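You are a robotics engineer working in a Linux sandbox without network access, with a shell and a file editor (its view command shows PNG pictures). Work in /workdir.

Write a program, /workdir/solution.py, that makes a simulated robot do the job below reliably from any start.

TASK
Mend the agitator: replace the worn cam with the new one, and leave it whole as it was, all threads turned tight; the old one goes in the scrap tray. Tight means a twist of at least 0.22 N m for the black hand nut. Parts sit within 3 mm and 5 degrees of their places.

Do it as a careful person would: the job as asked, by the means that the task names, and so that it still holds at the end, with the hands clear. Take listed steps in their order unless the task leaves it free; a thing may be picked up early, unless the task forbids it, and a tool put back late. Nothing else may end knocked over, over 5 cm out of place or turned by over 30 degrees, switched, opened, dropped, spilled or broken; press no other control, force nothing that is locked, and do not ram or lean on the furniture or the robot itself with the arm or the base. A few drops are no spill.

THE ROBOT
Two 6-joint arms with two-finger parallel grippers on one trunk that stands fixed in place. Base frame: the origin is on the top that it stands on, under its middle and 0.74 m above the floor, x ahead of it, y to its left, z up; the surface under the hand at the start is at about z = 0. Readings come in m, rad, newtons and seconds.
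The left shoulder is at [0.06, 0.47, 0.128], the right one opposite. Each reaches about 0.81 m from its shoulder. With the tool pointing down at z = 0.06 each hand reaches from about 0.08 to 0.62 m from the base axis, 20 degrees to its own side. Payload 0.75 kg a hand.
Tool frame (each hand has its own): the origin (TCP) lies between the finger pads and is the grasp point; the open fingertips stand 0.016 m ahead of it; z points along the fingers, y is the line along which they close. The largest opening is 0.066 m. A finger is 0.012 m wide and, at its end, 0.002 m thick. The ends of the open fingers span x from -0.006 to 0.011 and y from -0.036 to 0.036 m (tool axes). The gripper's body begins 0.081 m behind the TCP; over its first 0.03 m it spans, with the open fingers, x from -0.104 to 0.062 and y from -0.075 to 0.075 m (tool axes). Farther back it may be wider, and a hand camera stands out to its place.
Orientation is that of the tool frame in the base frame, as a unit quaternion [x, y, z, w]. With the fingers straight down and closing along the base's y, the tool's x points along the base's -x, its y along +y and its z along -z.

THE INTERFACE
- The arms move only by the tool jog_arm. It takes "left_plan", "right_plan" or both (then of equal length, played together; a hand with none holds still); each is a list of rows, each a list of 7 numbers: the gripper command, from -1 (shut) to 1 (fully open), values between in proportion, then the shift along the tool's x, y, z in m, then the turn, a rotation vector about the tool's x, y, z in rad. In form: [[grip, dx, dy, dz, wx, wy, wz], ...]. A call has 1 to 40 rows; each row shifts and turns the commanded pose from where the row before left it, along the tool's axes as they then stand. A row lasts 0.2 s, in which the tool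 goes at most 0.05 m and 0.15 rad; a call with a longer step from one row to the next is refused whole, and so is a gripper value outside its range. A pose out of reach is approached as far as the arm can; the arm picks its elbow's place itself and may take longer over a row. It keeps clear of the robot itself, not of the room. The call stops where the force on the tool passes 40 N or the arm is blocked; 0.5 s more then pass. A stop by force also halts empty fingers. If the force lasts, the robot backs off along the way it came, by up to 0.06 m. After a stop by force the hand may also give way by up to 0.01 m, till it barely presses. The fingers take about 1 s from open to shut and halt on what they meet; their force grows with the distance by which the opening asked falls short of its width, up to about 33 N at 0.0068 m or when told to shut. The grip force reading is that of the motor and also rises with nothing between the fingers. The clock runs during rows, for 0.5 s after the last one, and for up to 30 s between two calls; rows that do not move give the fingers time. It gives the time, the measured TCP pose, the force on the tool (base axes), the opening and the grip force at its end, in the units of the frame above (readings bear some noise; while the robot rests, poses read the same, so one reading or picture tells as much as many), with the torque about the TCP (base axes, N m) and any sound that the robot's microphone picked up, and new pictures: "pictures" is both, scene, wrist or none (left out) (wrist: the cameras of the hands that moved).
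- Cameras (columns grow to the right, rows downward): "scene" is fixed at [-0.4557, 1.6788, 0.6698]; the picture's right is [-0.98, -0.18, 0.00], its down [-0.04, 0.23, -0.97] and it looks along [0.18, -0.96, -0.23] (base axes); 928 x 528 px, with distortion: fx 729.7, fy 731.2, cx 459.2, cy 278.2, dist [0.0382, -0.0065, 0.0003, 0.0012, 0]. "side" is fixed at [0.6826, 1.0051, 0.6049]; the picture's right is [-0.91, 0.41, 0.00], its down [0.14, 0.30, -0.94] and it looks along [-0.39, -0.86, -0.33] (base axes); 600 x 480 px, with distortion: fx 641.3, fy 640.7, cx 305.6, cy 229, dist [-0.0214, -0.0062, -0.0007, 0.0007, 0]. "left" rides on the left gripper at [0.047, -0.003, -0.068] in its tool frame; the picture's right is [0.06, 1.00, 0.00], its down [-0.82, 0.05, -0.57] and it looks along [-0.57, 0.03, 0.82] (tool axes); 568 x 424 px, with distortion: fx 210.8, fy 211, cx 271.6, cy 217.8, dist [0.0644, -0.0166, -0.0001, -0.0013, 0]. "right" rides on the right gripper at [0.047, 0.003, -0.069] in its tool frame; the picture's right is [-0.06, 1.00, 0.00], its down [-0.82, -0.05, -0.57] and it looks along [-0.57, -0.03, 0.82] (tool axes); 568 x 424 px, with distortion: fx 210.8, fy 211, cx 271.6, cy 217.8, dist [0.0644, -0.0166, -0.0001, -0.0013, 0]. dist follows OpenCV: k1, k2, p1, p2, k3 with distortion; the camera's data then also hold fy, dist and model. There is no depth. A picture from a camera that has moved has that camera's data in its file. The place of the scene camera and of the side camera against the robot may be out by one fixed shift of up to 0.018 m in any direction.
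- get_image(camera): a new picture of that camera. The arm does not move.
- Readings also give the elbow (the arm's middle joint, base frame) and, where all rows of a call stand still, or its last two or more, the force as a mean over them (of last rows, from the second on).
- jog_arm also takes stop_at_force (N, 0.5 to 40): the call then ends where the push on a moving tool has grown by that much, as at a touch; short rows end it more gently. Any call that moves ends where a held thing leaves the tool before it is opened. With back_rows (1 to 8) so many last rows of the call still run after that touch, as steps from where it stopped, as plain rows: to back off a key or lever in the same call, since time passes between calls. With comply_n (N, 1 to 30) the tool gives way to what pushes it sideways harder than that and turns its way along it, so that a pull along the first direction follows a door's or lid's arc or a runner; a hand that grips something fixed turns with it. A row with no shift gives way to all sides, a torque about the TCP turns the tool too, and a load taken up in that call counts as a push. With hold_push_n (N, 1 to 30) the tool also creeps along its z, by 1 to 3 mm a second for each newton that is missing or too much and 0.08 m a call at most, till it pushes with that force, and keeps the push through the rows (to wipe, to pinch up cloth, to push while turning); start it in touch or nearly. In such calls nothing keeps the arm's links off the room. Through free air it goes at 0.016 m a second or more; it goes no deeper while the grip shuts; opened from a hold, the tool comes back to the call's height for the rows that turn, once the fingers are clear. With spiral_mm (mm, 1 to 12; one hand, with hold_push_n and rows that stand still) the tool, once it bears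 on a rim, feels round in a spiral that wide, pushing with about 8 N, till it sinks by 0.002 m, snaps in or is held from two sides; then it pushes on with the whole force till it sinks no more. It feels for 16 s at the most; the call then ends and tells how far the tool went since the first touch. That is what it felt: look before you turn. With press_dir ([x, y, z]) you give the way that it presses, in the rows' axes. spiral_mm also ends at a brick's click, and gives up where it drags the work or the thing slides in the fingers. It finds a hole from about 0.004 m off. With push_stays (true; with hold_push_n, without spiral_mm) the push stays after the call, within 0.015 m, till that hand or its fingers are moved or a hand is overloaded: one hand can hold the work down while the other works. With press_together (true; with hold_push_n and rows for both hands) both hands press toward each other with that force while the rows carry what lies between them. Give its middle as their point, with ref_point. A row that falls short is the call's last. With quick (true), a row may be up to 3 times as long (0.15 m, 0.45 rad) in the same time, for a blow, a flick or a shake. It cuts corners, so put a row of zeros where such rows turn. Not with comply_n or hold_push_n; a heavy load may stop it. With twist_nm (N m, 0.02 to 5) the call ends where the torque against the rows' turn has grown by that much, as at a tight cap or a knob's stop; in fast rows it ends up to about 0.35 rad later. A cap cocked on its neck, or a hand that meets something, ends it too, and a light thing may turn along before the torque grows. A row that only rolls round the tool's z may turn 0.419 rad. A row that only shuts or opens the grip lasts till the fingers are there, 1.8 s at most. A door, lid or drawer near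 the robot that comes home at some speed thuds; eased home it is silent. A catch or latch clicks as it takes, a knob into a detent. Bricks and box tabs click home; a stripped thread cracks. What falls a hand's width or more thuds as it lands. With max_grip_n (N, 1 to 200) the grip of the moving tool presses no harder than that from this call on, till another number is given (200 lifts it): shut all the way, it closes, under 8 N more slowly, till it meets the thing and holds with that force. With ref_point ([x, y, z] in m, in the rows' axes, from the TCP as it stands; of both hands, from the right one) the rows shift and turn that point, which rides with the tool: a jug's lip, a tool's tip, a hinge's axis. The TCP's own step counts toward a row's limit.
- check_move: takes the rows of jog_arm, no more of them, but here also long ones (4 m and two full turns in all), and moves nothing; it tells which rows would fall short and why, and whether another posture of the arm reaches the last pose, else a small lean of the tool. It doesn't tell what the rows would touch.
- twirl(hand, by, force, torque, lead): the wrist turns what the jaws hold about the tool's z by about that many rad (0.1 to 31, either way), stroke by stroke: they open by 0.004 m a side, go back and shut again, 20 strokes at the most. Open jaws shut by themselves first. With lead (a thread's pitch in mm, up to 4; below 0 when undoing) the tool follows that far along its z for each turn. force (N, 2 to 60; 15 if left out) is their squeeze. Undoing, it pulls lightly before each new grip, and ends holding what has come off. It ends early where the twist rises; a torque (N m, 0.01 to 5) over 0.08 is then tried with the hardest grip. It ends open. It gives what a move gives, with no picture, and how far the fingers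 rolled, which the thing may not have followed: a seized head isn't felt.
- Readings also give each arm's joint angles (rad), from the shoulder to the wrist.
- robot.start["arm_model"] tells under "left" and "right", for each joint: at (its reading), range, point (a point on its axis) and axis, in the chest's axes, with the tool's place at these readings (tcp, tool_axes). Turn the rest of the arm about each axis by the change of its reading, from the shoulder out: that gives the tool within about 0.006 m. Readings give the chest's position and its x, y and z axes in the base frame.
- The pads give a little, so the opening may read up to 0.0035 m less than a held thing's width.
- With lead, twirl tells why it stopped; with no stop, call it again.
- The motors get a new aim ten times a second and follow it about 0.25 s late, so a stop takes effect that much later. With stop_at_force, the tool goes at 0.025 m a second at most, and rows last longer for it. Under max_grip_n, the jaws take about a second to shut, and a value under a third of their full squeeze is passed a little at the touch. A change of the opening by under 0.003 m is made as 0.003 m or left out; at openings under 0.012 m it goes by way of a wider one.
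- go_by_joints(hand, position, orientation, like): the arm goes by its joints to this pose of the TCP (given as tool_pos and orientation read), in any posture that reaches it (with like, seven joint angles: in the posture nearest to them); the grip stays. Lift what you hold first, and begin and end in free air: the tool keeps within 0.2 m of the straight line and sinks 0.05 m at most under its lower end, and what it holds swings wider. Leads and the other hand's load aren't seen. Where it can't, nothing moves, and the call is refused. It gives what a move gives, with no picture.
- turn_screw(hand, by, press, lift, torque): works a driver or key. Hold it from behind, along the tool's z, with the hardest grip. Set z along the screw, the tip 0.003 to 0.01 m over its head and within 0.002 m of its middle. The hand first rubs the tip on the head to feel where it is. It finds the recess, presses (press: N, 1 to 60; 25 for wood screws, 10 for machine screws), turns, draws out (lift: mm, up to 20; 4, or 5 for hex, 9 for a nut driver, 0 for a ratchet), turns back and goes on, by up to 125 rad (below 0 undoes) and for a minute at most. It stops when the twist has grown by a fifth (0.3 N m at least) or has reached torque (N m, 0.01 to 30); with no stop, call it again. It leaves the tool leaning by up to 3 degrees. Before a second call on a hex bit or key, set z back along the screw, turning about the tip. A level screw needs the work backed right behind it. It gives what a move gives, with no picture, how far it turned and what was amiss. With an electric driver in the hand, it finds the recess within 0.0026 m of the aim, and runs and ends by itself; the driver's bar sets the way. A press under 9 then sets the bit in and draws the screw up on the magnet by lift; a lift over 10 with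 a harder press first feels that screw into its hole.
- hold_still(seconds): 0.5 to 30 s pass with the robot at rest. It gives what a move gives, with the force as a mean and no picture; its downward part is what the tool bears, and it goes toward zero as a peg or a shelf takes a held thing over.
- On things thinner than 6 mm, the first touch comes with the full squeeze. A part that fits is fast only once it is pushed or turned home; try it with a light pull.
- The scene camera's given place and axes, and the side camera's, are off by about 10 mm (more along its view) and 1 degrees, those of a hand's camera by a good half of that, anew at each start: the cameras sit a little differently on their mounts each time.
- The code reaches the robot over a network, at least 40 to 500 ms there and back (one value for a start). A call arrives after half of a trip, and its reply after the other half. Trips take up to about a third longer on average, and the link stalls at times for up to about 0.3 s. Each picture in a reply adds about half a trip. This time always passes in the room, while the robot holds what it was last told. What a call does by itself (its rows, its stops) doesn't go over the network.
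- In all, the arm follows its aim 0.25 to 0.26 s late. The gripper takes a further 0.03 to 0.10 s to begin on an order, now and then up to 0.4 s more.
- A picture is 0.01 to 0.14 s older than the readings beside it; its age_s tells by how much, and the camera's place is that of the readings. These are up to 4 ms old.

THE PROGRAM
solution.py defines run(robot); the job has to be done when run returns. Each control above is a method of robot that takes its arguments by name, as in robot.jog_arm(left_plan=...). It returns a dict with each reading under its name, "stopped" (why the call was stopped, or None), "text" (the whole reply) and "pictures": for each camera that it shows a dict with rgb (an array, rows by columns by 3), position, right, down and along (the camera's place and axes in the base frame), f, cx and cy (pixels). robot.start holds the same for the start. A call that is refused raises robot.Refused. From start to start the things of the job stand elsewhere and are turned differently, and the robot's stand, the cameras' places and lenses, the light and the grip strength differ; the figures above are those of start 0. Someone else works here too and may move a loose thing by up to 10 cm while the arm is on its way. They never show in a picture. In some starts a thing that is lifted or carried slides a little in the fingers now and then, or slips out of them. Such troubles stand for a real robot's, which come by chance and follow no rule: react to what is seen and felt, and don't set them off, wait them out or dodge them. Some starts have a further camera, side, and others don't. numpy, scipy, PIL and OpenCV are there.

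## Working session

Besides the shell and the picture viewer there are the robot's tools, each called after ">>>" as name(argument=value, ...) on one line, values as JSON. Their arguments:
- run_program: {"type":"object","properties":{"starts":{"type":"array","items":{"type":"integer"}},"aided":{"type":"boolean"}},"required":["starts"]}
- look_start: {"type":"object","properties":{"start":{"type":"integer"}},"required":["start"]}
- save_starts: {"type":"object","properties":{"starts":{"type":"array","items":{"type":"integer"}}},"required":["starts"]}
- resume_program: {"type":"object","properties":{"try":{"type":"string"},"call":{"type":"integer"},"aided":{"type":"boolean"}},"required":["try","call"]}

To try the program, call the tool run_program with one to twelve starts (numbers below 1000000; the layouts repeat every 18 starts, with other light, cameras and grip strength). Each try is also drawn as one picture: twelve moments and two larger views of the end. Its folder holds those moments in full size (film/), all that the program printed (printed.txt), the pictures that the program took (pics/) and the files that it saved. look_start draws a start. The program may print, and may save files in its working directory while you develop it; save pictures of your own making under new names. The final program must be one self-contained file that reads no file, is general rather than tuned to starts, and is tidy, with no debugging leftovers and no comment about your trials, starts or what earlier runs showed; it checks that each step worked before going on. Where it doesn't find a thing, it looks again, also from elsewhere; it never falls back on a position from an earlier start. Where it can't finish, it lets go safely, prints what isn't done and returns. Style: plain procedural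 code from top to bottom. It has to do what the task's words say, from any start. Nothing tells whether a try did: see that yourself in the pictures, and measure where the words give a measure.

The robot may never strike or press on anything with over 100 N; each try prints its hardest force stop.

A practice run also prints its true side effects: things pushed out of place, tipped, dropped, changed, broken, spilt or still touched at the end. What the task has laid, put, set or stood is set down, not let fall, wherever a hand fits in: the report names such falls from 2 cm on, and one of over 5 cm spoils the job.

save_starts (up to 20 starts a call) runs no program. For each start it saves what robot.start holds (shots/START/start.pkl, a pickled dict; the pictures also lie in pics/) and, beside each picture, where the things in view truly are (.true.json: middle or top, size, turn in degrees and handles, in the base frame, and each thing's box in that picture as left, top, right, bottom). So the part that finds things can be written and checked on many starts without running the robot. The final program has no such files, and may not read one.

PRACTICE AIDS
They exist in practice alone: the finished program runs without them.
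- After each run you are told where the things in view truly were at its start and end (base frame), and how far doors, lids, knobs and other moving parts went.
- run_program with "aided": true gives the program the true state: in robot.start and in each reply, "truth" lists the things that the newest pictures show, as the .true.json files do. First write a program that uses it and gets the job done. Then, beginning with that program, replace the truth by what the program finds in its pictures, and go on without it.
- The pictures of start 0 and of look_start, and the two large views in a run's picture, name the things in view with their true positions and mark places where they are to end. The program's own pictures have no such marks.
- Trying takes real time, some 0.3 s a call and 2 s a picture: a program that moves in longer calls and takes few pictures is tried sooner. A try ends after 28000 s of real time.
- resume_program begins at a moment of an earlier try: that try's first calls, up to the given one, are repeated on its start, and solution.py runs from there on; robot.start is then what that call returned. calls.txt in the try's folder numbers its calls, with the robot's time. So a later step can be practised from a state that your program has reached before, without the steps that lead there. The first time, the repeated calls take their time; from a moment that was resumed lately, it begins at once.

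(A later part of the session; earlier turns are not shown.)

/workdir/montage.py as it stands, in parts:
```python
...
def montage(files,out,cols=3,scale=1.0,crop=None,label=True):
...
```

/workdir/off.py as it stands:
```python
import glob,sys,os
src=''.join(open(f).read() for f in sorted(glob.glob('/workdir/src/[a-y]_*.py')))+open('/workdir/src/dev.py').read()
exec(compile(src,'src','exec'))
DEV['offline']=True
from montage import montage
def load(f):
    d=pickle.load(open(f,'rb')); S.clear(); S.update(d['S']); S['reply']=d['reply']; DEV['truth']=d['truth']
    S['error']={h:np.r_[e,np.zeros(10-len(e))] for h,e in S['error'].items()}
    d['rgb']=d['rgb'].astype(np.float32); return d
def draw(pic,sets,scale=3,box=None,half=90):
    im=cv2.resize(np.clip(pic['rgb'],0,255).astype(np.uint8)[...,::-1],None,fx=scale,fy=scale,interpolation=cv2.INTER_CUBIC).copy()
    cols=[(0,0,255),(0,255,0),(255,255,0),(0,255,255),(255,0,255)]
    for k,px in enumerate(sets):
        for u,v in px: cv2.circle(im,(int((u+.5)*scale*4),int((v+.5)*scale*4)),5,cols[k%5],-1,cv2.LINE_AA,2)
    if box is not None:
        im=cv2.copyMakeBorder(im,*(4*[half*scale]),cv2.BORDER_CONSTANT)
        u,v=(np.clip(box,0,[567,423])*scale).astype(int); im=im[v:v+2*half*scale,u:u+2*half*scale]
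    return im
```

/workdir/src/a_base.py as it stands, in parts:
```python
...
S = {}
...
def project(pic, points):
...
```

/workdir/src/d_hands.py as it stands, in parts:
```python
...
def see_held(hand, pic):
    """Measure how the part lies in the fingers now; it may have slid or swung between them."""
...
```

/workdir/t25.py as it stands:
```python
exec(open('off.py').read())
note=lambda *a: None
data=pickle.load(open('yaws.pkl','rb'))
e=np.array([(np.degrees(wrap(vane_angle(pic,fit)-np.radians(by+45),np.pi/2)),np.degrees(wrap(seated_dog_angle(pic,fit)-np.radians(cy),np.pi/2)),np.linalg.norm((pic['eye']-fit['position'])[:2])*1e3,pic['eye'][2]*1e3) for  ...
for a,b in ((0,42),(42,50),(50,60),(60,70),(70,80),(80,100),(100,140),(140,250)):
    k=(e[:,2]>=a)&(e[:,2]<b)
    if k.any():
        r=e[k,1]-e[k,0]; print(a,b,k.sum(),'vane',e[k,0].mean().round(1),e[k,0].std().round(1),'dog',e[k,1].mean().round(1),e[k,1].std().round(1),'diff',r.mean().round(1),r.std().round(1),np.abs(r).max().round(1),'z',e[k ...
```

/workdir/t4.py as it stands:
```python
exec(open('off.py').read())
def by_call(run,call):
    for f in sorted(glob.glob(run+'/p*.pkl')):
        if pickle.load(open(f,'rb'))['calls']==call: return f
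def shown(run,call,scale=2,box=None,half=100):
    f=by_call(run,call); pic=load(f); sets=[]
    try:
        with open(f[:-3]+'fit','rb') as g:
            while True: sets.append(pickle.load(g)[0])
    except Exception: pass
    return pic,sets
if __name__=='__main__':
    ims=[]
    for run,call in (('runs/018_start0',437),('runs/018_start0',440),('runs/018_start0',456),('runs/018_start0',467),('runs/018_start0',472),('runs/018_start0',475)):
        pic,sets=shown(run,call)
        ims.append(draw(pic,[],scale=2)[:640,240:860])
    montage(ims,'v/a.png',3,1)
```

View /workdir/v/a.png

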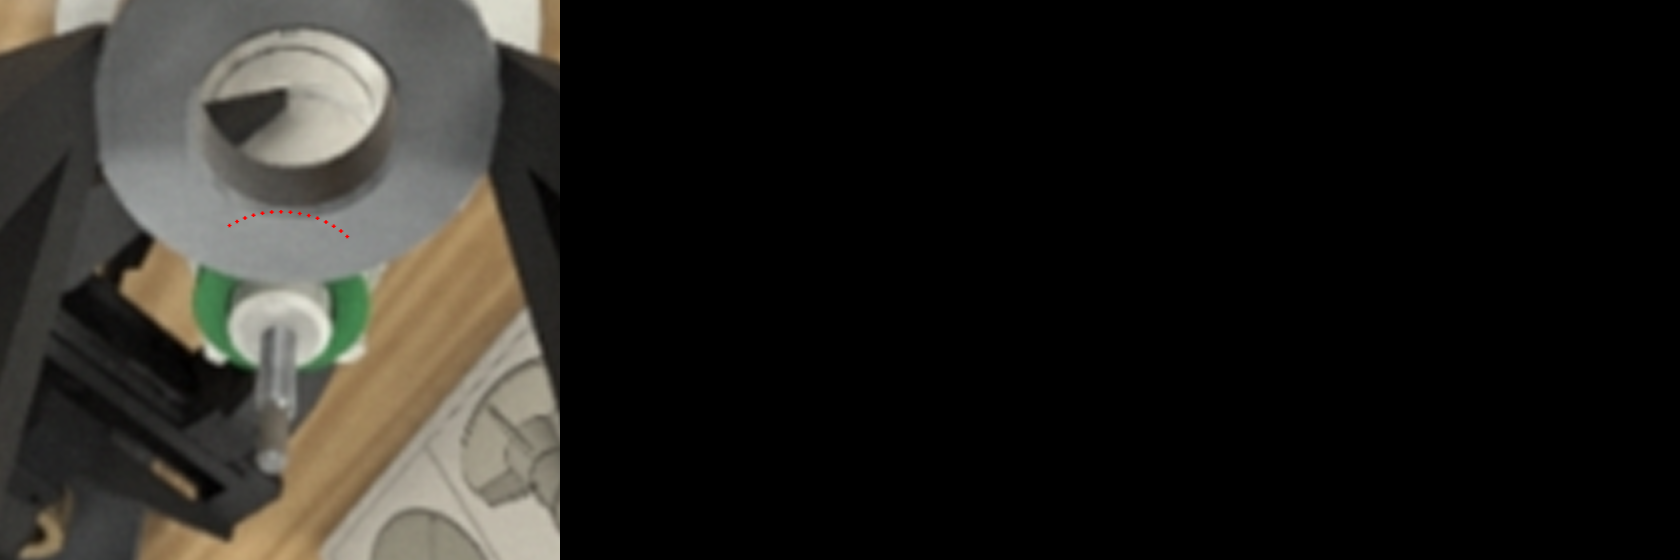

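```bash
cd /workdir; ls *.py; ls runs/028_start94 | grep -v "^p[0-9]" ; cat none.py; ls -t s*.py r*.py 2>/dev/null | head
```

```text
cal1.py
cal2.py
cal3.py
cal4.py
dim1.py
dim2.py
e1.py
e10.py
e11.py
e12.py
e13.py
e14.py
e15.py
e2.py
e3.py
e4.py
e5.py
e6.py
e7.py
e8.py
e9.py
ed.py
f1.py
g1.py
g2.py
h1.py
h2.py
jumps.py
montage.py
none.py
off.py
old_a_base.py
old_b_fit.py
solution.py
t1.py
t10.py
t11.py
t12.py
t13.py
t13b.py
t14.py
t15.py
t16.py
t17.py
t18.py
t19.py
t2.py
t20.py
t21.py
t22.py
t23.py
t24.py
t25.py
t26.py
t3.py
t4.py
t5.py
t6.py
t7.py
t8.py
t9.py
vis.py
x_ins.py
xlib.py
calls.txt
dbg.txt
film
film.png
pics
printed.txt
solution.py
state_138.pkl
state_177.pkl
state_228.pkl
state_24.pkl
state_298.pkl
state_453.pkl
state_524.pkl
state_631.pkl
state_69.pkl
state_739.pkl
trouble_654.pkl
solution.py
```

```bash
cd /workdir; awk '/===== mount left new cam/{f=1} f' runs/028_start95/dbg.txt | grep -v -E "settle|head pan" | head -75 | cut -c1-210
```

```text
[232 350s] ===== mount left new cam
[233 351s] eased left [ 184.47 -119.18  102.93] z [ 11.91 -55.97] yaw -77.995 F [-0.3, 2.0, 6.4] Tz 0.020 w 46.500 32.100 
[234 353s] opened left [ 184.47 -119.2   102.73] z [ 11.95 -55.96] yaw -77.945 F [1.0, -1.1, 0.5] Tz -0.020 w 65.700 0.100 base:[181, -118, 96] y-80 t0 | scrap:[263, -328, 15] y-93 t0
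[238 361s] spots [[118. 137.   0.]
 [ 55. 173.   0.]
 [124. 209.   0.]]
[242 369s] see new cam (array([248.39, 234.83,   8.91]), array([-0.,  0.,  1.]), np.float64(0.9), 123, array([ 79.23, 140.74,  87.14], dtype=float32)) new cam:[245, 235, 16] y-90 t0
[244 371s] see new cam (array([248.45, 236.2 ,  10.73]), array([ 0., -0.,  1.]), np.float64(0.88), 120, array([ 86.72, 155.61,  97.57], dtype=float32)) new cam:[245, 235, 16] y-90 t0
[249 380s] see new cam (array([248.16, 236.01,  13.81]), array([-0.01,  0.01,  1.  ]), np.float64(0.68), 93, array([ 82.3 , 139.52,  90.68], dtype=float32)) new cam:[245, 235, 16] y-90 t0
[250 382s]      creep 50.8 [-0.36 -0.77] lag 0.0 [-26.82   0.17] Fz 2.400
[251 383s]      creep 44.4 [-0.35 -1.29] lag 0.0 [-26.79   0.05] Fz 1.700
[252 384s]      creep 37.4 [0.01 0.43] lag 0.0 [-26.75  -0.33] Fz 2.500
[253 385s]      creep 29.9 [-0.94  0.12] lag 0.0 [-26.71  -0.43] Fz 1.900
[254 386s]      creep 22.8 [-0.83  0.93] lag 0.0 [-26.69  -0.51] Fz 2.500
[255 387s]      creep 16.9 [ 0.6  -0.77] lag 0.0 [-27.05  -0.07] Fz 2.300
[256 389s] shut left [245.55 239.45  28.1 ] z [ 21.12 -16.89] yaw -38.559 F [0.4, 0.6, 6.1] Tz 0.050 w 40.900 22.600 new cam:[246, 236, 16] y-90 t0 | base:[181, -118, 96] y-80 t0
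[258 390s] held new cam [ 7.81 -0.07 24.26] [-28.23   0.08] 0.573 63 [60.89 93.91 56.62]
[260 396s] held new cam [ 3.81  0.21 28.16] [-24.9   -0.27] 0.509 59 [ 58.21 103.    58.22]
[260 396s] stack left (array([ 184.1 , -115.77,   -0.12]), array([0.03, 0.01]), np.float64(0.98), 59) base:[181, -118, 96] y-80 t0
[260 396s] line up 200.399 [ 11.36 -77.22   0.01] 3.762
[265 408s] held new cam [ 3.02 -1.21 29.66] [-24.17   1.5 ] 0.530 62 [54.7  99.34 54.05]
[265 408s] stack left (array([ 184.52, -116.78,   -0.3 ]), array([0.08, 0.01]), np.float64(0.83), 125) base:[181, -118, 96] y-80 t0
[265 408s] line up 201.558 [ 1.57  0.   -0.  ] 1.779
[267 412s] held new cam [-2.18  3.26 20.75] [-42.5   -3.07] 0.708 46 [52.66 99.94 59.14]
[267 412s] stack left (array([ 184.78, -117.11,   -0.58]), array([ 0.04, -0.01]), np.float64(0.75), 125) base:[181, -118, 96] y-80 t0
[267 412s] line up 213.927 [-3.91  0.3   0.  ] 23.015
[271 423s] held new cam [-0.02  0.95 27.64] [-36.79  -1.57] 0.536 37 [54.15 92.92 52.86]
[271 423s] stack left None base:[181, -118, 96] y-80 t0
[271 423s] line up 195.910 [ 2.47  3.71 -0.  ] 8.208
[275 432s] held new cam [-8.86  0.64 21.54] [-36.25  -1.09] 0.662 45 [ 63.98 108.49  69.21]
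[275 432s] stack left None base:[181, -118, 96] y-80 t0
[275 432s] line up 215.393 [-0.78  2.57  0.  ] 0.851
[278 437s]      creep 205.5 [ 0.23 -0.65] lag 0.0 [-36.08  -1.69] Fz 2.100
[279 438s]      creep 202.7 [0.8  0.66] lag 2.2 [-36.21  -1.87] Fz 1.100
[280 439s]      creep 200.4 [1.88 0.88] lag 4.9 [-36.79  -1.81] Fz 4.500
[281 440s]      creep 192.7 [0.57 0.17] lag 0.0 [-36.34  -1.73] Fz 3.200
[282 441s]      creep 189.5 [ 0.27 -0.61] lag 0.0 [-36.21  -1.64] Fz 3.000
[283 442s]      creep 182.7 [-0.58 -1.  ] lag 0.0 [-36.21  -1.64] Fz 3.700
[284 443s]      creep 177.3 [-0.86 -0.92] lag 0.0 [-36.15  -1.56] Fz 1.900
[285 444s]      creep 173.6 [-0.86 -0.59] lag 0.0 [-36.07  -1.77] Fz 2.800
[286 445s]      creep 168.2 [-0.29  0.5 ] lag 0.0 [-36.21  -1.85] Fz 2.300
[287 446s]      creep 164.6 [-0.17 -0.11] lag 0.0 [-36.41  -1.92] Fz 3.200
[288 447s]      creep 163.8 [ 0.39 -0.17] lag 2.2 [-36.67  -1.82] Fz 4.400
[289 448s]      creep 162.6 [ 1.34 -0.06] lag 5.8 [-37.24  -2.  ] Fz 5.700
[290 449s]      creep 161.0 [1.53 0.1 ] lag 1.4 [-37.32  -2.05] Fz 8.700
[291 450s]      creep 160.9 [1.53 0.09] lag 4.3 [-37.43  -2.06] Fz 11.400
[292 451s]      creep 160.9 [1.53 0.06] lag 7.3 [-37.56  -2.11] Fz 12.300
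[293 459s]    >> jog_arm {'hold_push_n': 10, 'press_dir': [0.6555645621718864, 0.03682416338241416, 0.7542407346567596], 'spiral_mm': 4} ['the left tool went since the first touch: [0.0002, 0.0009, -0.0238]', '
[293 459s] put on new cam 136.903 new cam:[179, -105, 137] y-129 t2 | base:[179, -105, 96] y-80 t0
[293 459s] TROUBLE mount left new cam the new cam did not go onto the agitator
[294 460s]      creep 143.6 [-0.62  0.58] lag 8.0 [-35.91  -2.11] Fz -3.200
[295 461s]      creep 151.1 [-0.1   0.17] lag 0.0 [-35.5   -1.94] Fz -3.000
[296 462s]      creep 161.4 [-0.31 -0.13] lag 0.0 [-35.58  -1.92] Fz -3.500
[297 463s]      creep 173.8 [ 0.11 -0.24] lag 0.0 [-35.57  -1.98] Fz -3.800
[298 464s]      creep 184.5 [1.17 0.1 ] lag 0.0 [-35.57  -1.99] Fz -2.900
[299 465s]      creep 196.5 [ 0.06 -0.12] lag 0.0 [-35.46  -1.92] Fz -3.400
[300 466s]      creep 207.1 [ 0.25 -0.23] lag 0.0 [-35.51  -1.83] Fz -2.700
[301 467s]      creep 220.2 [ 0.78 -0.43] lag 0.0 [-35.5   -1.89] Fz -3.800
[302 468s]      creep 232.2 [ 0.02 -0.16] lag 0.0 [-35.52  -1.92] Fz -3.800
[303 469s]      creep 243.3 [-0.12  0.58] lag 0.0 [-35.5   -1.89] Fz -1.900
[305 472s] leave new cam [60.   39.25] [-0.01 -0.02  1.  ]
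[308 479s]    >> jog_arm {'stop_at_force': 4} ["stopped in row 5 (left hand): the force on the tool changed by as much as was asked; the commanded pose now lies on the row's line, as far along as the tool got"]
[308 479s] set down 11.850
[309 480s]    >> jog_arm {'stop_at_force': 4} ["stopped in row 3 (left hand): the force on the tool changed by as much as was asked; the commanded pose now lies on the row's line, as far along as the tool got"]
[309 480s] set down 11.821
[310 482s]    >> jog_arm {'stop_at_force': 4} ["stopped in row 3 (left hand): the force on the tool changed by as much as was asked; the commanded pose now lies on the row's line, as far along as the tool got"]
[310 482s] set down 11.952
[321 501s] see new cam (array([104.11, 140.22,   7.23]), array([0.  , 0.01, 1.  ]), np.float64(0.88), 118, array([ 88.17, 153.88,  97.85], dtype=float32)) new cam:[100, 138, 11] y-70 t0
[323 503s] see new cam (array([104.47, 139.42,   6.46]), array([0.01, 0.  , 1.  ]), np.float64(0.92), 127, array([ 96.23, 155.06, 103.65], dtype=float32)) new cam:[100, 138, 11] y-70 t0
[323 503s] recovered [] new cam:[100, 138, 11] y-70 t0 | base:[179, -105, 96] y-80 t0
[326 508s] spots [[ 34. 179.   0.]
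 [127. 218.   0.]
 [ 61. 245.   0.]]
[330 515s] see new cam (array([104.39, 140.41,   7.77]), array([0.01, 0.  , 1.  ]), np.float64(0.89), 119, array([ 81.14, 143.58,  90.66], dtype=float32)) new cam:[100, 138, 11] y-70 t0
[332 517s] see new cam (array([104.46, 139.61,   6.98]), array([0.01, 0.  , 1.  ]), np.float64(0.96), 132, array([ 97.03, 158.93, 105.25], dtype=float32)) new cam:[100, 138, 11] y-70 t0
```

```bash
cd /workdir && for s in 85 88; do echo "--- $s"; grep -E "spots|leave |set down|see " runs/028_start$s/dbg.txt | head -12 | cut -c1-220; grep -B6 -A14 "TROUBLE.*no room" runs/028_start$s/dbg.txt | grep -v -E "creep|settle|head pan" | cut -c1-220; done
```

```text
--- 85
[37 51s] spots [[133. 122.   0.]
[58 72s] leave cap [0.   1.71] [-0. -0.  1.]
[61 78s] set down 1.950
[65 82s] see cap (array([132.92, 119.6 ,  21.76]), array([-0.,  0.,  1.]), np.float64(0.8), 86, array([ 61.92,  91.77, 116.53], dtype=float32)) cap:[124, 121, 20] y-102 t0
[68 88s] spots [[133. 203.   0.]
[126 181s] leave nut [ 0.   -0.08] [-0.02 -0.    1.  ]
[129 188s] set down 1.774
[133 191s] see nut (array([132.16, 200.96,  12.64]), array([-0., -0.,  1.]), np.float64(0.6), 72, array([84.65, 85.52, 83.76], dtype=float32)) nut:[124, 202, 11] y-145 t0
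[136 196s] spots [[ 64. 170.   0.]
[161 221s] leave ring [ 0.   -0.35] [-0. -0.  1.]
[164 227s] set down 1.913
[168 231s] see ring (array([ 64.52, 167.77,   6.72]), array([0.  , 0.01, 1.  ]), np.float64(0.86), 108, array([175.79, 179.67, 179.06], dtype=float32)) ring:[56, 169, 6] y-116 t0
[402 488s] see nut (array([134.04, 200.31,  10.73]), array([ 0., -0.,  1.]), np.float64(0.92), 114, array([76.03, 77.53, 75.87], dtype=float32)) nut:[124, 202, 11] y-145 t0
[405 492s] see nut None nut:[181, 149, 11] y-152 t0
[407 494s] see nut (array([191.29, 146.74,   9.17]), array([0., 0., 1.]), np.float64(0.94), 118, array([75.87, 75.87, 75.11], dtype=float32)) nut:[181, 149, 11] y-152 t0
[409 495s] see nut (array([190.91, 147.2 ,   9.78]), array([ 0., -0.,  1.]), np.float64(0.9), 112, array([77.27, 78.16, 77.52], dtype=float32)) nut:[181, 149, 11] y-152 t0
[409 495s] TROUBLE mount left nut there is no room for the hand at the nut
[418 505s] eased right [260.55  33.42 103.94] z [21.02 53.16] yaw 68.458 F [-2.3, -5.2, 4.5] Tz -0.050 w 47.400 31.400 
[419 506s] opened right [261.72  32.78 101.18] z [21.28 52.99] yaw 68.151 F [-1.5, -1.2, 2.1] Tz 0.040 w 66.000 0.000 base:[264, 33, 96] y-87 t0 | scrap:[245, -170, 15] y-110 t0
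[423 514s] see nut (array([190.51, 149.31,  14.11]), array([-0.  ,  0.01,  1.  ]), np.float64(0.87), 105, array([68.13, 68.29, 67.31], dtype=float32)) nut:[181, 149, 11] y-152 t0
[425 515s] see nut (array([190.94, 147.94,  10.16]), array([ 0., -0.,  1.]), np.float64(0.94), 118, array([72.3 , 72.61, 71.92], dtype=float32)) nut:[181, 149, 11] y-152 t0
[427 517s] spots [[133. 203.   0.]
 [ 67. 173.   0.]
 [133. 275.   0.]]
[427 517s] take fallen [-45.  -0.] (np.float64(0.0), (np.float64(0.001231153532628735), np.float64(-0.00021872930589271605), np.float64(0.9999992182089293)))
[432 525s] see nut (array([189.06, 147.93,  11.58]), array([0., 0., 1.]), np.float64(0.65), 78, array([46.68, 47.27, 45.68], dtype=float32)) nut:[181, 149, 11] y-152 t0
--- 88
[37 54s] spots [[ 70. 167.   0.]
[57 76s] leave cap [0.   0.94] [-0.01 -0.    1.  ]
[60 83s] set down 2.103
[64 87s] see cap (array([ 69.08, 165.59,  20.78]), array([0., 0., 1.]), np.float64(0.89), 96, array([ 53.57,  79.76, 100.89], dtype=float32)) cap:[73, 164, 20] y-123 t0
[67 93s] spots [[ 73. 251.   0.]
[121 188s] leave nut [0.   1.23] [-0.01 -0.    1.  ]
[124 195s] set down 0.319
[128 199s] see nut (array([ 73.79, 251.59,  10.65]), array([ 0., -0.,  1.]), np.float64(0.68), 82, array([76.12, 77.03, 76.21], dtype=float32)) nut:[76, 251, 11] y-158 t0
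[131 205s] spots [[-17. 182.   0.]
[157 232s] leave ring [ 0.   -0.14] [-0.02  0.    1.  ]
[160 239s] set down 1.575
[164 243s] see ring (array([-16.03, 179.29,   6.49]), array([0.  , 0.01, 1.  ]), np.float64(0.87), 109, array([165.85, 168.25, 166.52], dtype=float32)) ring:[-14, 177, 6] y-140 t0
[540 727s] ===== mount left cap
[542 729s] spots [[ 70. 194.   0.]
 [ -2. 188.   0.]
 [ 73. 266.   0.]]
[546 735s] see cap (array([ 42.57, 109.12,  19.39]), array([0., 0., 1.]), np.float64(0.94), 101, array([ 52.07,  81.43, 103.45], dtype=float32)) cap:[47, 108, 20] y-123 t0
[548 736s] see cap (array([ 43.23, 109.21,  19.84]), array([0., 0., 1.]), np.float64(0.94), 102, array([ 54.42,  83.02, 104.8 ], dtype=float32)) cap:[47, 108, 20] y-123 t0
[548 736s] TROUBLE mount left cap there is no room for the hand at the cap
[557 748s] eased right [223.79   8.49 104.79] z [18.37 54.15] yaw 71.283 F [1.4, 2.5, 3.4] Tz 0.220 w 46.700 32.400 
[558 749s] opened right [223.75   8.67 102.61] z [18.42 54.09] yaw 71.224 F [-0.1, -0.6, 1.1] Tz -0.030 w 65.800 0.100 base:[211, 8, 96] y-108 t0 | scrap:[191, -283, 15] y-77 t0
[562 757s]    cap tell 0.490 2.895
[562 757s] see cap (array([ 43.4 , 110.02,  20.67]), array([-0.  ,  0.01,  1.  ]), np.float64(0.92), 99, array([ 60.46,  87.4 , 106.73], dtype=float32)) cap:[47, 108, 20] y-123 t0
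[564 759s]    cap tell 0.122 1.586
[564 759s] see cap (array([ 42.94, 109.29,  19.9 ]), array([0., 0., 1.]), np.float64(0.94), 102, array([52.01, 78.64, 99.14], dtype=float32)) cap:[47, 108, 20] y-123 t0
[566 761s] spots [[ 70. 194.   0.]
 [ -2. 188.   0.]
 [ 73. 266.   0.]]
[566 761s] take fallen [30. -0.] (np.float64(0.0), (np.float64(0.0022095752866846557), np.float64(0.0009237805185418953), np.float64(0.9999971321991908)))
```

```bash
cd /workdir && cat > t27.py <<'EOF'
exec(open('t4.py').read().split("if __name__")[0])
ims=[]
run='runs/028_start95'
for call in (258,260,265,267,271,275):
    pic=load(by_call(run,call)); h=pic['hand']; held=S['held'][h]; p,R=pic['tool']
    print(call, held)
    fit=see_held(h,pic)
    X=fit['edges'][0]@fit['axes'].T+fit['position']
    ims.append(draw(pic,[project(pic,X)],scale=2)[0:700,200:900])
montage(ims,'v/a.png',3,1)
EOF
python3 t27.py; grep -h -E "held new cam" runs/02[68]_start*/dbg.txt | wc -l; for r in runs/02[68]_start*; do echo $r; grep -E "held new cam" $r/dbg.txt | cut -c1-75; done | head -150
```

```text
258 {'name': 'new cam', 'width': 0.0409, 'offset': array([ 0.01, -0.  ,  0.02]), 'up': array([-0.47, -0.  , -0.88])}
held new cam [ 7.81 -0.07 24.26] [-28.23   0.08] 0.573 63 [60.89 93.9  56.63]
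260 {'name': 'new cam', 'width': 0.0409, 'offset': array([ 0.01, -0.  ,  0.02]), 'up': array([-0.49,  0.  , -0.87])}
held new cam [ 3.74  0.22 28.25] [-24.87  -0.29] 0.509 59 [ 58.06 102.95  58.18]
265 {'name': 'new cam', 'width': 0.0409, 'offset': array([0.  , 0.  , 0.03]), 'up': array([-0.43, -0.  , -0.9 ])}
held new cam [ 3.12 -1.11 29.5 ] [-24.21   1.32] 0.538 63 [ 55.07 100.14  54.07]
267 {'name': 'new cam', 'width': 0.0409, 'offset': array([ 0.  , -0.  ,  0.03]), 'up': array([-0.42,  0.03, -0.91])}
held new cam [-2.17  3.26 20.74] [-42.5   -3.07] 0.708 46 [52.66 99.94 59.14]
271 {'name': 'new cam', 'width': 0.0409, 'offset': array([-0.  ,  0.  ,  0.02]), 'up': array([-0.74, -0.05, -0.67])}
held new cam [-0.14  0.99 27.79] [-36.77  -1.59] 0.522 36 [54.34 93.42 53.4 ]
275 {'name': 'new cam', 'width': 0.0409, 'offset': array([-0.  ,  0.  ,  0.03]), 'up': array([-0.64, -0.03, -0.77])}
held new cam [-8.86  0.64 21.54] [-36.24  -1.09] 0.662 45 [ 63.96 108.5   69.2 ]
90
runs/026_start19
[256 327s] held new cam [-2.06  0.48 26.4 ] [ 0.77 -0.88] 0.616 69 [ 78.4  
[258 330s] held new cam [-1.97  0.01 26.26] [ 1.11 -0.22] 0.625 70 [ 54.09 
[262 335s] held new cam [-1.83 -0.14 26.13] [ 0.84 -0.27] 0.622 69 [49.34 9
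runs/026_start32
[246 315s] held new cam [-1.08  0.13 24.37] [-2.4  0.3] 0.527 58 [ 94.71 14
[248 320s] held new cam [-1.25  0.12 24.58] [-2.04 -0.05] 0.613 68 [ 65.9  
[252 325s] held new cam [-1.19  0.03 24.5 ] [-1.95 -0.13] 0.545 61 [ 52.95 
runs/026_start59
[245 342s] held new cam [-12.05   0.76  50.11] [-56.59   0.6 ] 0.770 57 [25
[247 346s] held new cam [-14.86   0.79  57.59] [-56.74   0.36] 0.770 57 [23
[252 353s] held new cam [-12.71   0.62  51.21] [-56.78   0.14] 0.730 54 [24
[257 358s] held new cam [-13.15   0.64  51.86] [-56.86   0.21] 0.743 55 [23
[262 363s] held new cam [-12.64   0.64  51.11] [-56.77   0.15] 0.757 56 [24
[267 368s] held new cam [-12.7    0.52  51.2 ] [-56.77   0.16] 0.743 55 [25
[272 373s] held new cam [-12.53   0.58  50.94] [-56.75   0.18] 0.757 56 [26
[384 537s] held new cam [ 4.75  0.17 21.24] [-25.77  -0.42] 0.583 60 [ 66.6
[386 540s] held new cam [ 4.46  0.16 21.9 ] [-24.29  -0.33] 0.629 66 [ 75.0
[390 546s] held new cam [ 4.48  0.16 21.9 ] [-24.28  -0.37] 0.667 70 [ 78.0
runs/026_start63
[249 341s] held new cam [-2.13  0.53 23.69] [-0.82 -1.48] 0.624 68 [ 83.28 
[251 345s] held new cam [-2.13  0.18 23.84] [-0.83 -1.26] 0.739 82 [ 57.13 
[255 350s] held new cam [-2.1   0.12 23.67] [-0.84 -1.24] 0.676 75 [ 54.5  
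runs/026_start67
[267 394s] held new cam [-1.66  0.28 26.41] [-0.19 -0.31] 0.559 62 [ 89.56 
[269 398s] held new cam [-1.75 -0.11 26.71] [ 0.44 -0.5 ] 0.628 71 [45.99 9
[274 406s] held new cam [-1.3   0.1  26.34] [-1.31 -1.69] 0.627 69 [48.33 9
[276 409s] held new cam [-1.37  0.03 26.42] [-1.36 -1.59] 0.622 69 [46.94 8
runs/026_start69
[256 346s] held new cam [ 2.36  0.09 25.67] [-8.14 -0.17] 0.609 67 [ 74.27 
[258 350s] held new cam [ 1.97 -0.21 25.93] [-7.55  0.42] 0.598 67 [ 68.73 
[262 356s] held new cam [ 2.41 -0.06 25.52] [-7.87 -0.48] 0.604 67 [ 64.7  
runs/026_start70
[255 337s] held new cam [-0.18  0.16 25.48] [ 0.77 -0.24] 0.604 67 [50.86 8
[257 340s] held new cam [-0.91 -0.02 26.03] [ 2.1  -0.62] 0.619 70 [41.18 8
[262 347s] held new cam [-1.05  0.18 26.33] [ 1.93 -1.14] 0.643 72 [39.74 8
runs/026_start73
[259 368s] held new cam [ 0.04  0.33 23.64] [ 0.09 -0.89] 0.630 68 [ 72.66 
[261 371s] held new cam [-0.04 -0.03 23.77] [ 0.27 -0.21] 0.606 66 [ 55.17 
[265 377s] held new cam [ 0.02  0.05 23.74] [ 0.02 -0.66] 0.583 63 [50.08 9
runs/026_start78
[270 394s] held new cam [ 2.03  1.05 20.73] [-2.5  -2.18] 0.574 62 [ 60.44 
[272 399s] held new cam [-1.47  0.25 24.5 ] [ 0.92 -1.41] 0.609 67 [48.3  9
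[277 408s] held new cam [-1.53  0.34 24.68] [ 0.68 -1.58] 0.622 69 [41.77 8
runs/026_start79
[257 416s] held new cam [-0.53  0.01 25.91] [-0.76  0.82] 0.586 65 [ 72.23 
[259 419s] held new cam [-0.9  -0.16 26.25] [1.16 0.19] 0.651 71 [ 55.77 11
[264 428s] held new cam [-0.82  0.06 26.23] [ 0.93 -0.85] 0.655 72 [42.81 8
[266 431s] held new cam [-0.87 -0.13 26.17] [ 1.39 -0.44] 0.642 70 [ 52.91 
runs/026_start80
[258 400s] held new cam [ 3.64  1.1  24.14] [-12.    -0.91] 0.640 71 [ 76.4
[260 403s] held new cam [ 2.75  0.15 25.89] [-10.28  -0.01] 0.640 71 [50.7 
[265 412s] held new cam [ 2.75  0.13 25.89] [-10.2   -0.45] 0.631 70 [51.8 
runs/026_start84
[253 335s] held new cam [ 1.26  0.08 26.64] [-4.84 -0.22] 0.613 68 [ 60.26 
[255 338s] held new cam [ 1.33  0.03 26.53] [-4.72 -0.45] 0.670 75 [51.17 9
[259 344s] held new cam [ 1.32  0.14 26.46] [-4.62 -0.94] 0.628 71 [47.11 9
runs/028_start100
[249 372s] held new cam [ 1.21  0.34 25.32] [-11.35  -0.73] 0.541 60 [ 93.4
[251 377s] held new cam [ 1.16  0.31 25.31] [-10.75  -1.11] 0.613 68 [ 75.0
[255 383s] held new cam [ 1.07  0.38 25.5 ] [-10.69  -1.2 ] 0.595 66 [ 62.9
runs/028_start101
[257 316s] held new cam [ 0.79 -0.03 23.43] [-12.07   1.37] 0.565 61 [ 82.9
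[259 320s] held new cam [ 0.43 -0.15 23.93] [-10.33   0.96] 0.697 76 [ 62.5
[264 327s] held new cam [ 0.44 -0.16 23.96] [-10.44   0.95] 0.664 73 [ 57.0
runs/028_start104
[246 324s] held new cam [-1.28  0.37 25.52] [-2.07 -0.61] 0.558 63 [ 80.89 
[248 329s] held new cam [-1.29  0.23 25.74] [-2.24 -1.02] 0.658 73 [ 52.25 
[253 337s] held new cam [-1.45  0.09 25.53] [-1.84 -0.9 ] 0.645 71 [ 54.07 
runs/028_start85
[243 317s] held new cam [-0.53  0.28 23.44] [ 0.05 -0.83] 0.627 69 [ 81.36 
[245 320s] held new cam [-0.54  0.   23.72] [ 0.01 -0.41] 0.721 80 [52.14 9
[249 326s] held new cam [-0.66  0.01 23.8 ] [ 0.17 -0.52] 0.745 82 [45.38 8
runs/028_start88
[239 336s] held new cam [-2.18  0.54 23.71] [ 0.59 -2.52] 0.591 65 [ 73.32 
[241 341s] held new cam [-1.48  0.19 23.22] [ 0.64 -1.13] 0.655 72 [ 54.13 
[245 347s] held new cam [-1.49  0.26 23.23] [ 0.64 -1.19] 0.700 77 [49.78 9
runs/028_start89
[244 319s] held new cam [-0.74  0.22 26.13] [ 1.25 -0.38] 0.616 69 [ 79.28 
[246 322s] held new cam [ 0.74  0.07 25.03] [-0.38 -0.28] 0.720 77 [ 51.76 
[250 328s] held new cam [-0.07 -0.05 25.66] [ 0.67 -0.14] 0.703 78 [43.98 8
[252 330s] held new cam [-0.11 -0.04 25.68] [ 0.68 -0.17] 0.703 78 [45.71 9
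runs/028_start90
[252 324s] held new cam [ 2.53  0.37 25.11] [-10.33  -0.45] 0.536 59 [ 99.9
[254 328s] held new cam [ 2.38  0.04 25.37] [-8.41 -0.78] 0.536 59 [ 62.04 
[258 335s] held new cam [ 2.24  0.27 25.66] [-8.48 -0.97] 0.587 64 [ 62.68 
[260 339s] held new cam [ 2.23  0.29 25.69] [-8.46 -0.98] 0.633 69 [ 66.13 
runs/028_start92
[242 316s] held new cam [ 1.14  0.13 25.51] [-7.39  0.71] 0.559 62 [ 77.59 
[244 320s] held new cam [ 0.89 -0.01 25.84] [-6.42 -0.04] 0.604 67 [ 56.77 
[248 326s] held new cam [ 0.99  0.12 25.71] [-6.46 -0.29] 0.573 63 [ 52.62 
runs/028_start93
[298 396s] held new cam [ 1.28  0.11 24.27] [-7.32  0.13] 0.554 62 [ 67.37 
[300 400s] held new cam [ 1.12 -0.12 24.53] [-6.76 -0.01] 0.607 68 [47.88 9
[304 406s] held new cam [ 1.28 -0.01 24.36] [-7.09 -0.09] 0.643 72 [ 54.19 
runs/028_start94
[254 431s] held new cam [ 4.67  0.1  24.47] [-19.95   0.33] 0.545 60 [ 93.4
[256 436s] held new cam [ 4.34  0.02 24.92] [-18.72   0.2 ] 0.500 55 [ 71.1
[260 445s] held new cam [ 4.26  0.05 25.17] [-18.54   0.13] 0.673 74 [ 71.6
runs/028_start95
[258 390s] held new cam [ 7.81 -0.07 24.26] [-28.23   0.08] 0.573 63 [60.89
[260 396s] held new cam [ 3.81  0.21 28.16] [-24.9   -0.27] 0.509 59 [ 58.2
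[265 408s] held new cam [ 3.02 -1.21 29.66] [-24.17   1.5 ] 0.530 62 [54.7 
[267 412s] held new cam [-2.18  3.26 20.75] [-42.5   -3.07] 0.708 46 [52.66
[271 423s] held new cam [-0.02  0.95 27.64] [-36.79  -1.57] 0.536 37 [54.15
[275 432s] held new cam [-8.86  0.64 21.54] [-36.25  -1.09] 0.662 45 [ 63.9
[347 537s] held new cam [ 5.6   0.07 24.4 ] [-23.56  -0.02] 0.593 64 [ 88.1
[349 545s] held new cam [ 2.51  0.2  28.41] [-21.27   0.42] 0.544 62 [54.41
[353 552s] held new cam [ 5.24 -0.02 25.17] [-22.32   0.17] 0.642 70 [51.18
[356 556s] held new cam [ 4.75 -0.16 25.74] [-22.56   0.96] 0.532 58 [ 95.1
runs/028_start97
[246 369s] held new cam [-0.82  0.1  25.72] [ 1.12 -0.05] 0.595 66 [58.79 9
[248 374s] held new cam [-1.33 -0.11 26.36] [1.61 0.16] 0.681 77 [ 51.77 10
[252 380s] held new cam [-0.83 -0.19 25.72] [1.17 0.22] 0.604 67 [42.45 81.
```

View /workdir/v/a.png

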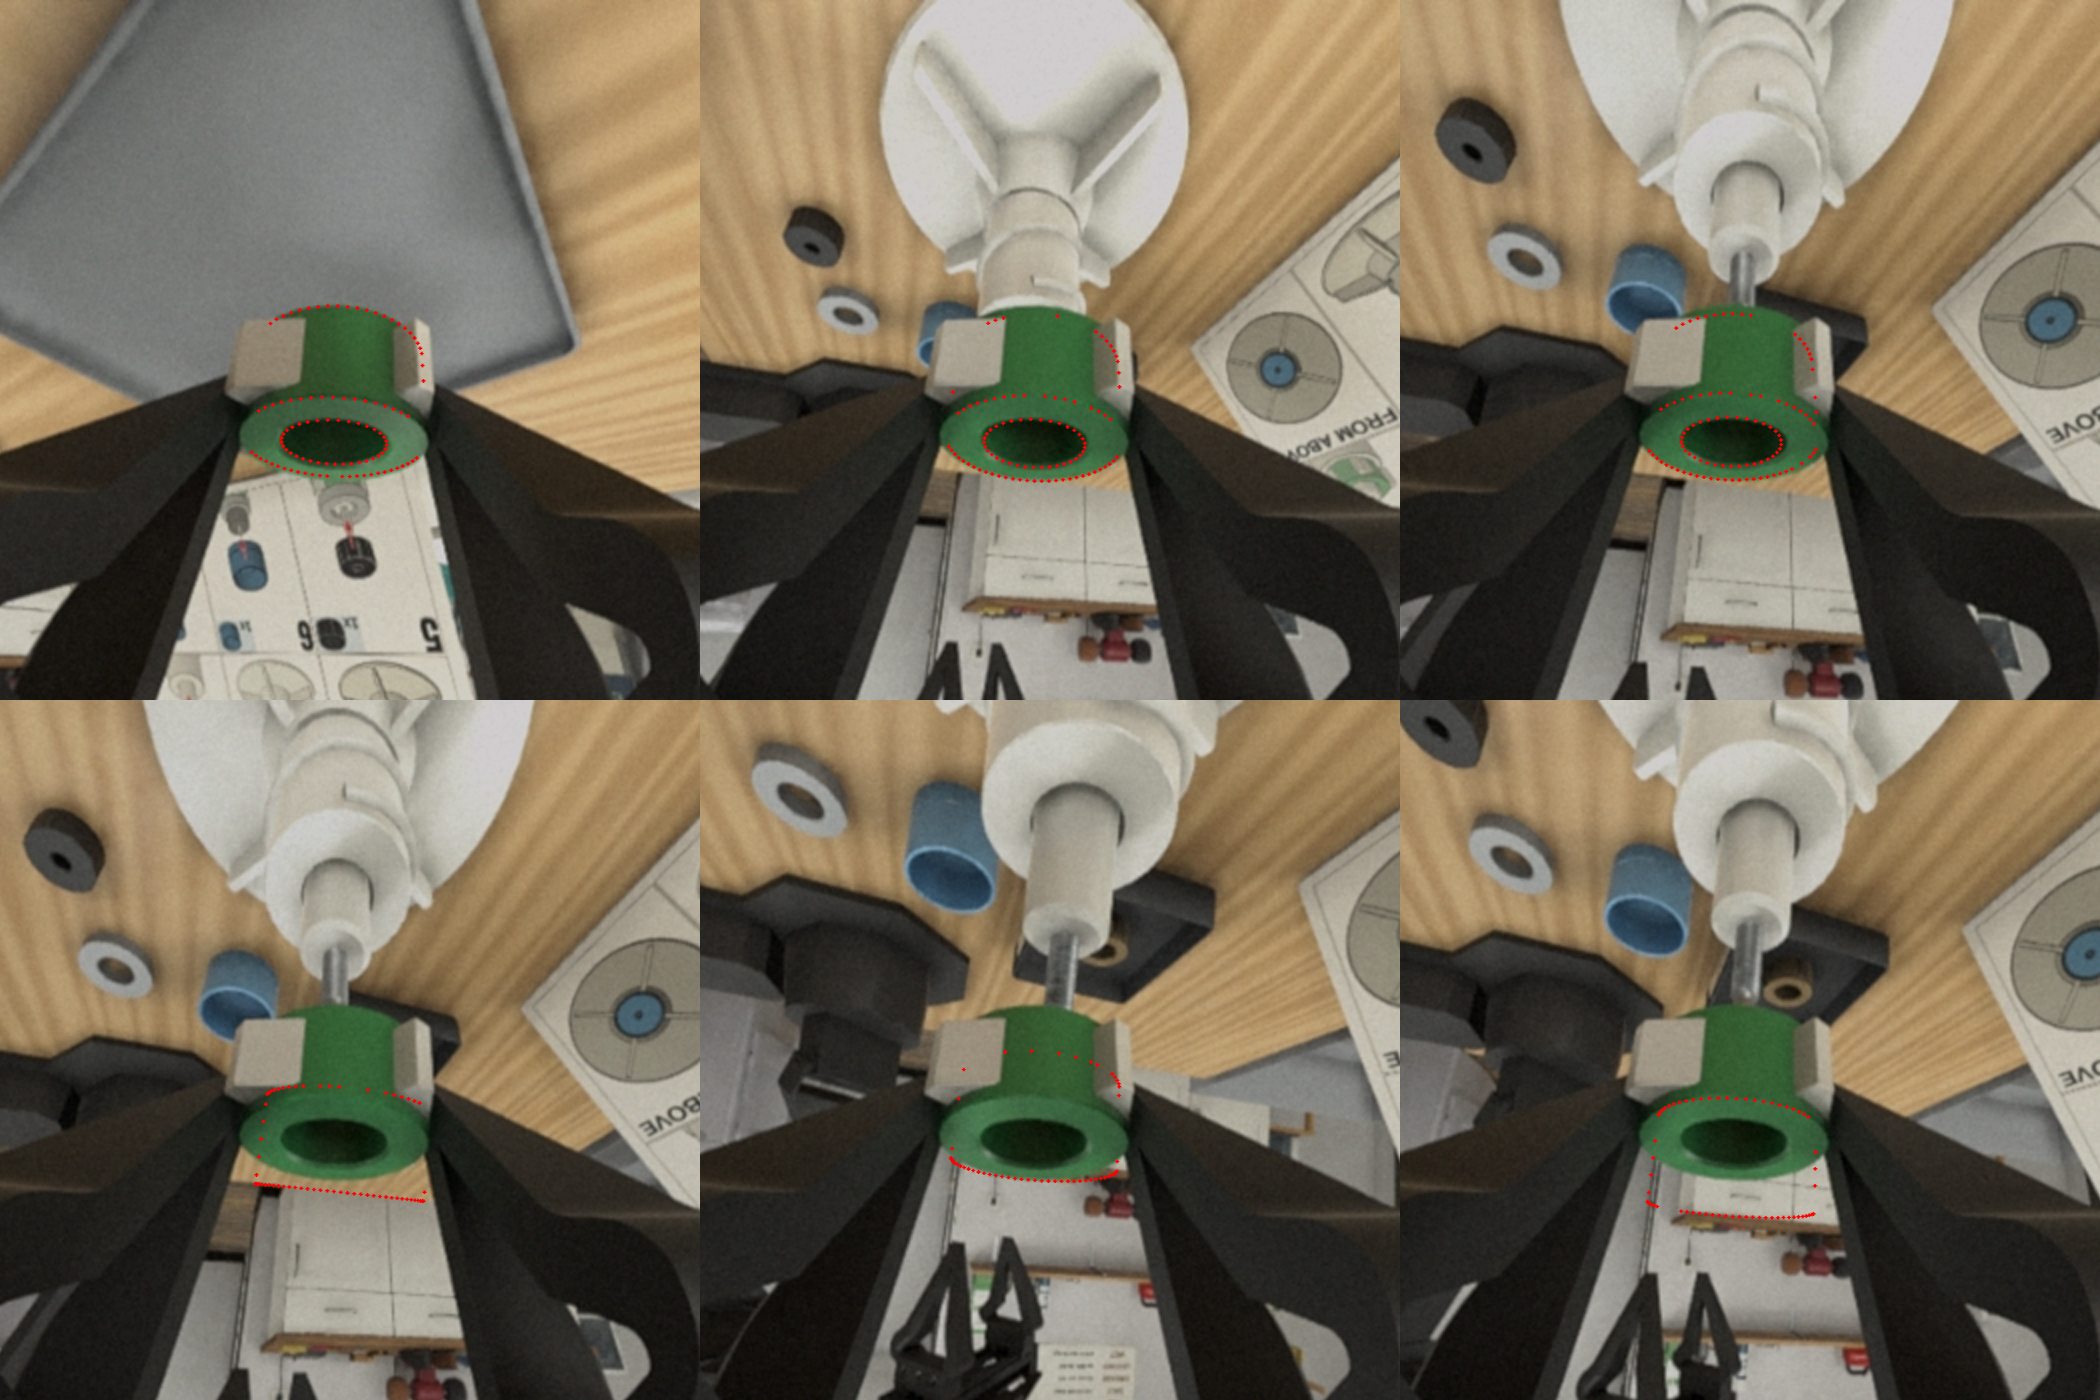

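```bash
cd /workdir && cat t22.py; cat ed.py
```

```text
exec(open('t4.py').read().split("if __name__")[0])
import copy,re
out=[]
def note(*a): out.append(a)
# every in-hand picture: usual search, and forced wide search from a wrong guess
import multiprocessing as mp
def one(f):
    d=pickle.load(open(f,'rb')); h=d['hand']
    if h not in d['S']['held']: return None
    pic=load(f); held=S['held'][h]; h0=copy.deepcopy(held)
    res=[]
    for k,(dz,sw) in enumerate(((0,0),(-.012,.35))):
        held.update(offset=h0['offset']+[0,0,dz],up=rot([0,sw,0])@h0['up'])
        try:
            fit=see_held(h,pic); res.append((held['offset'].copy(),held['up'].copy(),fit['share']))
        except Trouble: res.append(None)
    return f,h0['name'],h0['offset'],h0['up'],res
fs=sorted(glob.glob('runs/026_start[67]*/p*.pkl')+glob.glob('runs/026_start59/p040.pkl')+glob.glob('runs/025_start69/p*.pkl')+glob.glob('runs/025_start59/p*.pkl'))
with mp.Pool(2) as P: R=[r for r in P.map(one,fs,chunksize=8) if r]
print(len(R))
for f,name,o,u,res in R:
    bad=[r is None or np.linalg.norm(r[0]-o)>.005 or np.linalg.norm(r[1]-u)>.12 for r in res]
    if any(bad): print(f[5:],name,o*1e3,np.degrees(u[0]).round(),[r and (r[0]*1e3,round(np.degrees(r[1][0])),round(float(r[2]),2)) for r in res])
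import re,sys
def sub(path, old, new, count=1):
    s=open(path).read()
    assert s.count(old)>=1, (path, old[:60])
    assert count!=1 or s.count(old)==1, ('many', path, old[:60])
    open(path,'w').write(s.replace(old,new))
def setdef(path, name, new):
    """replace a top level function by new text"""
    s=open(path).read()
    m=re.search(r'^def '+name+r'\(.*?(?=\n\n\n|\n*\Z)', s, re.S|re.M)
    assert m, name
    s=s[:m.start()]+new.strip('\n')+s[m.end():]
    s=re.sub(r'\n{4,}','\n\n\n',s)
    open(path,'w').write(s)
A,B,C,D,E=('/workdir/src/'+f for f in ('a_base.py','b_fit.py','c_survey.py','d_hands.py','e_job.py'))
```

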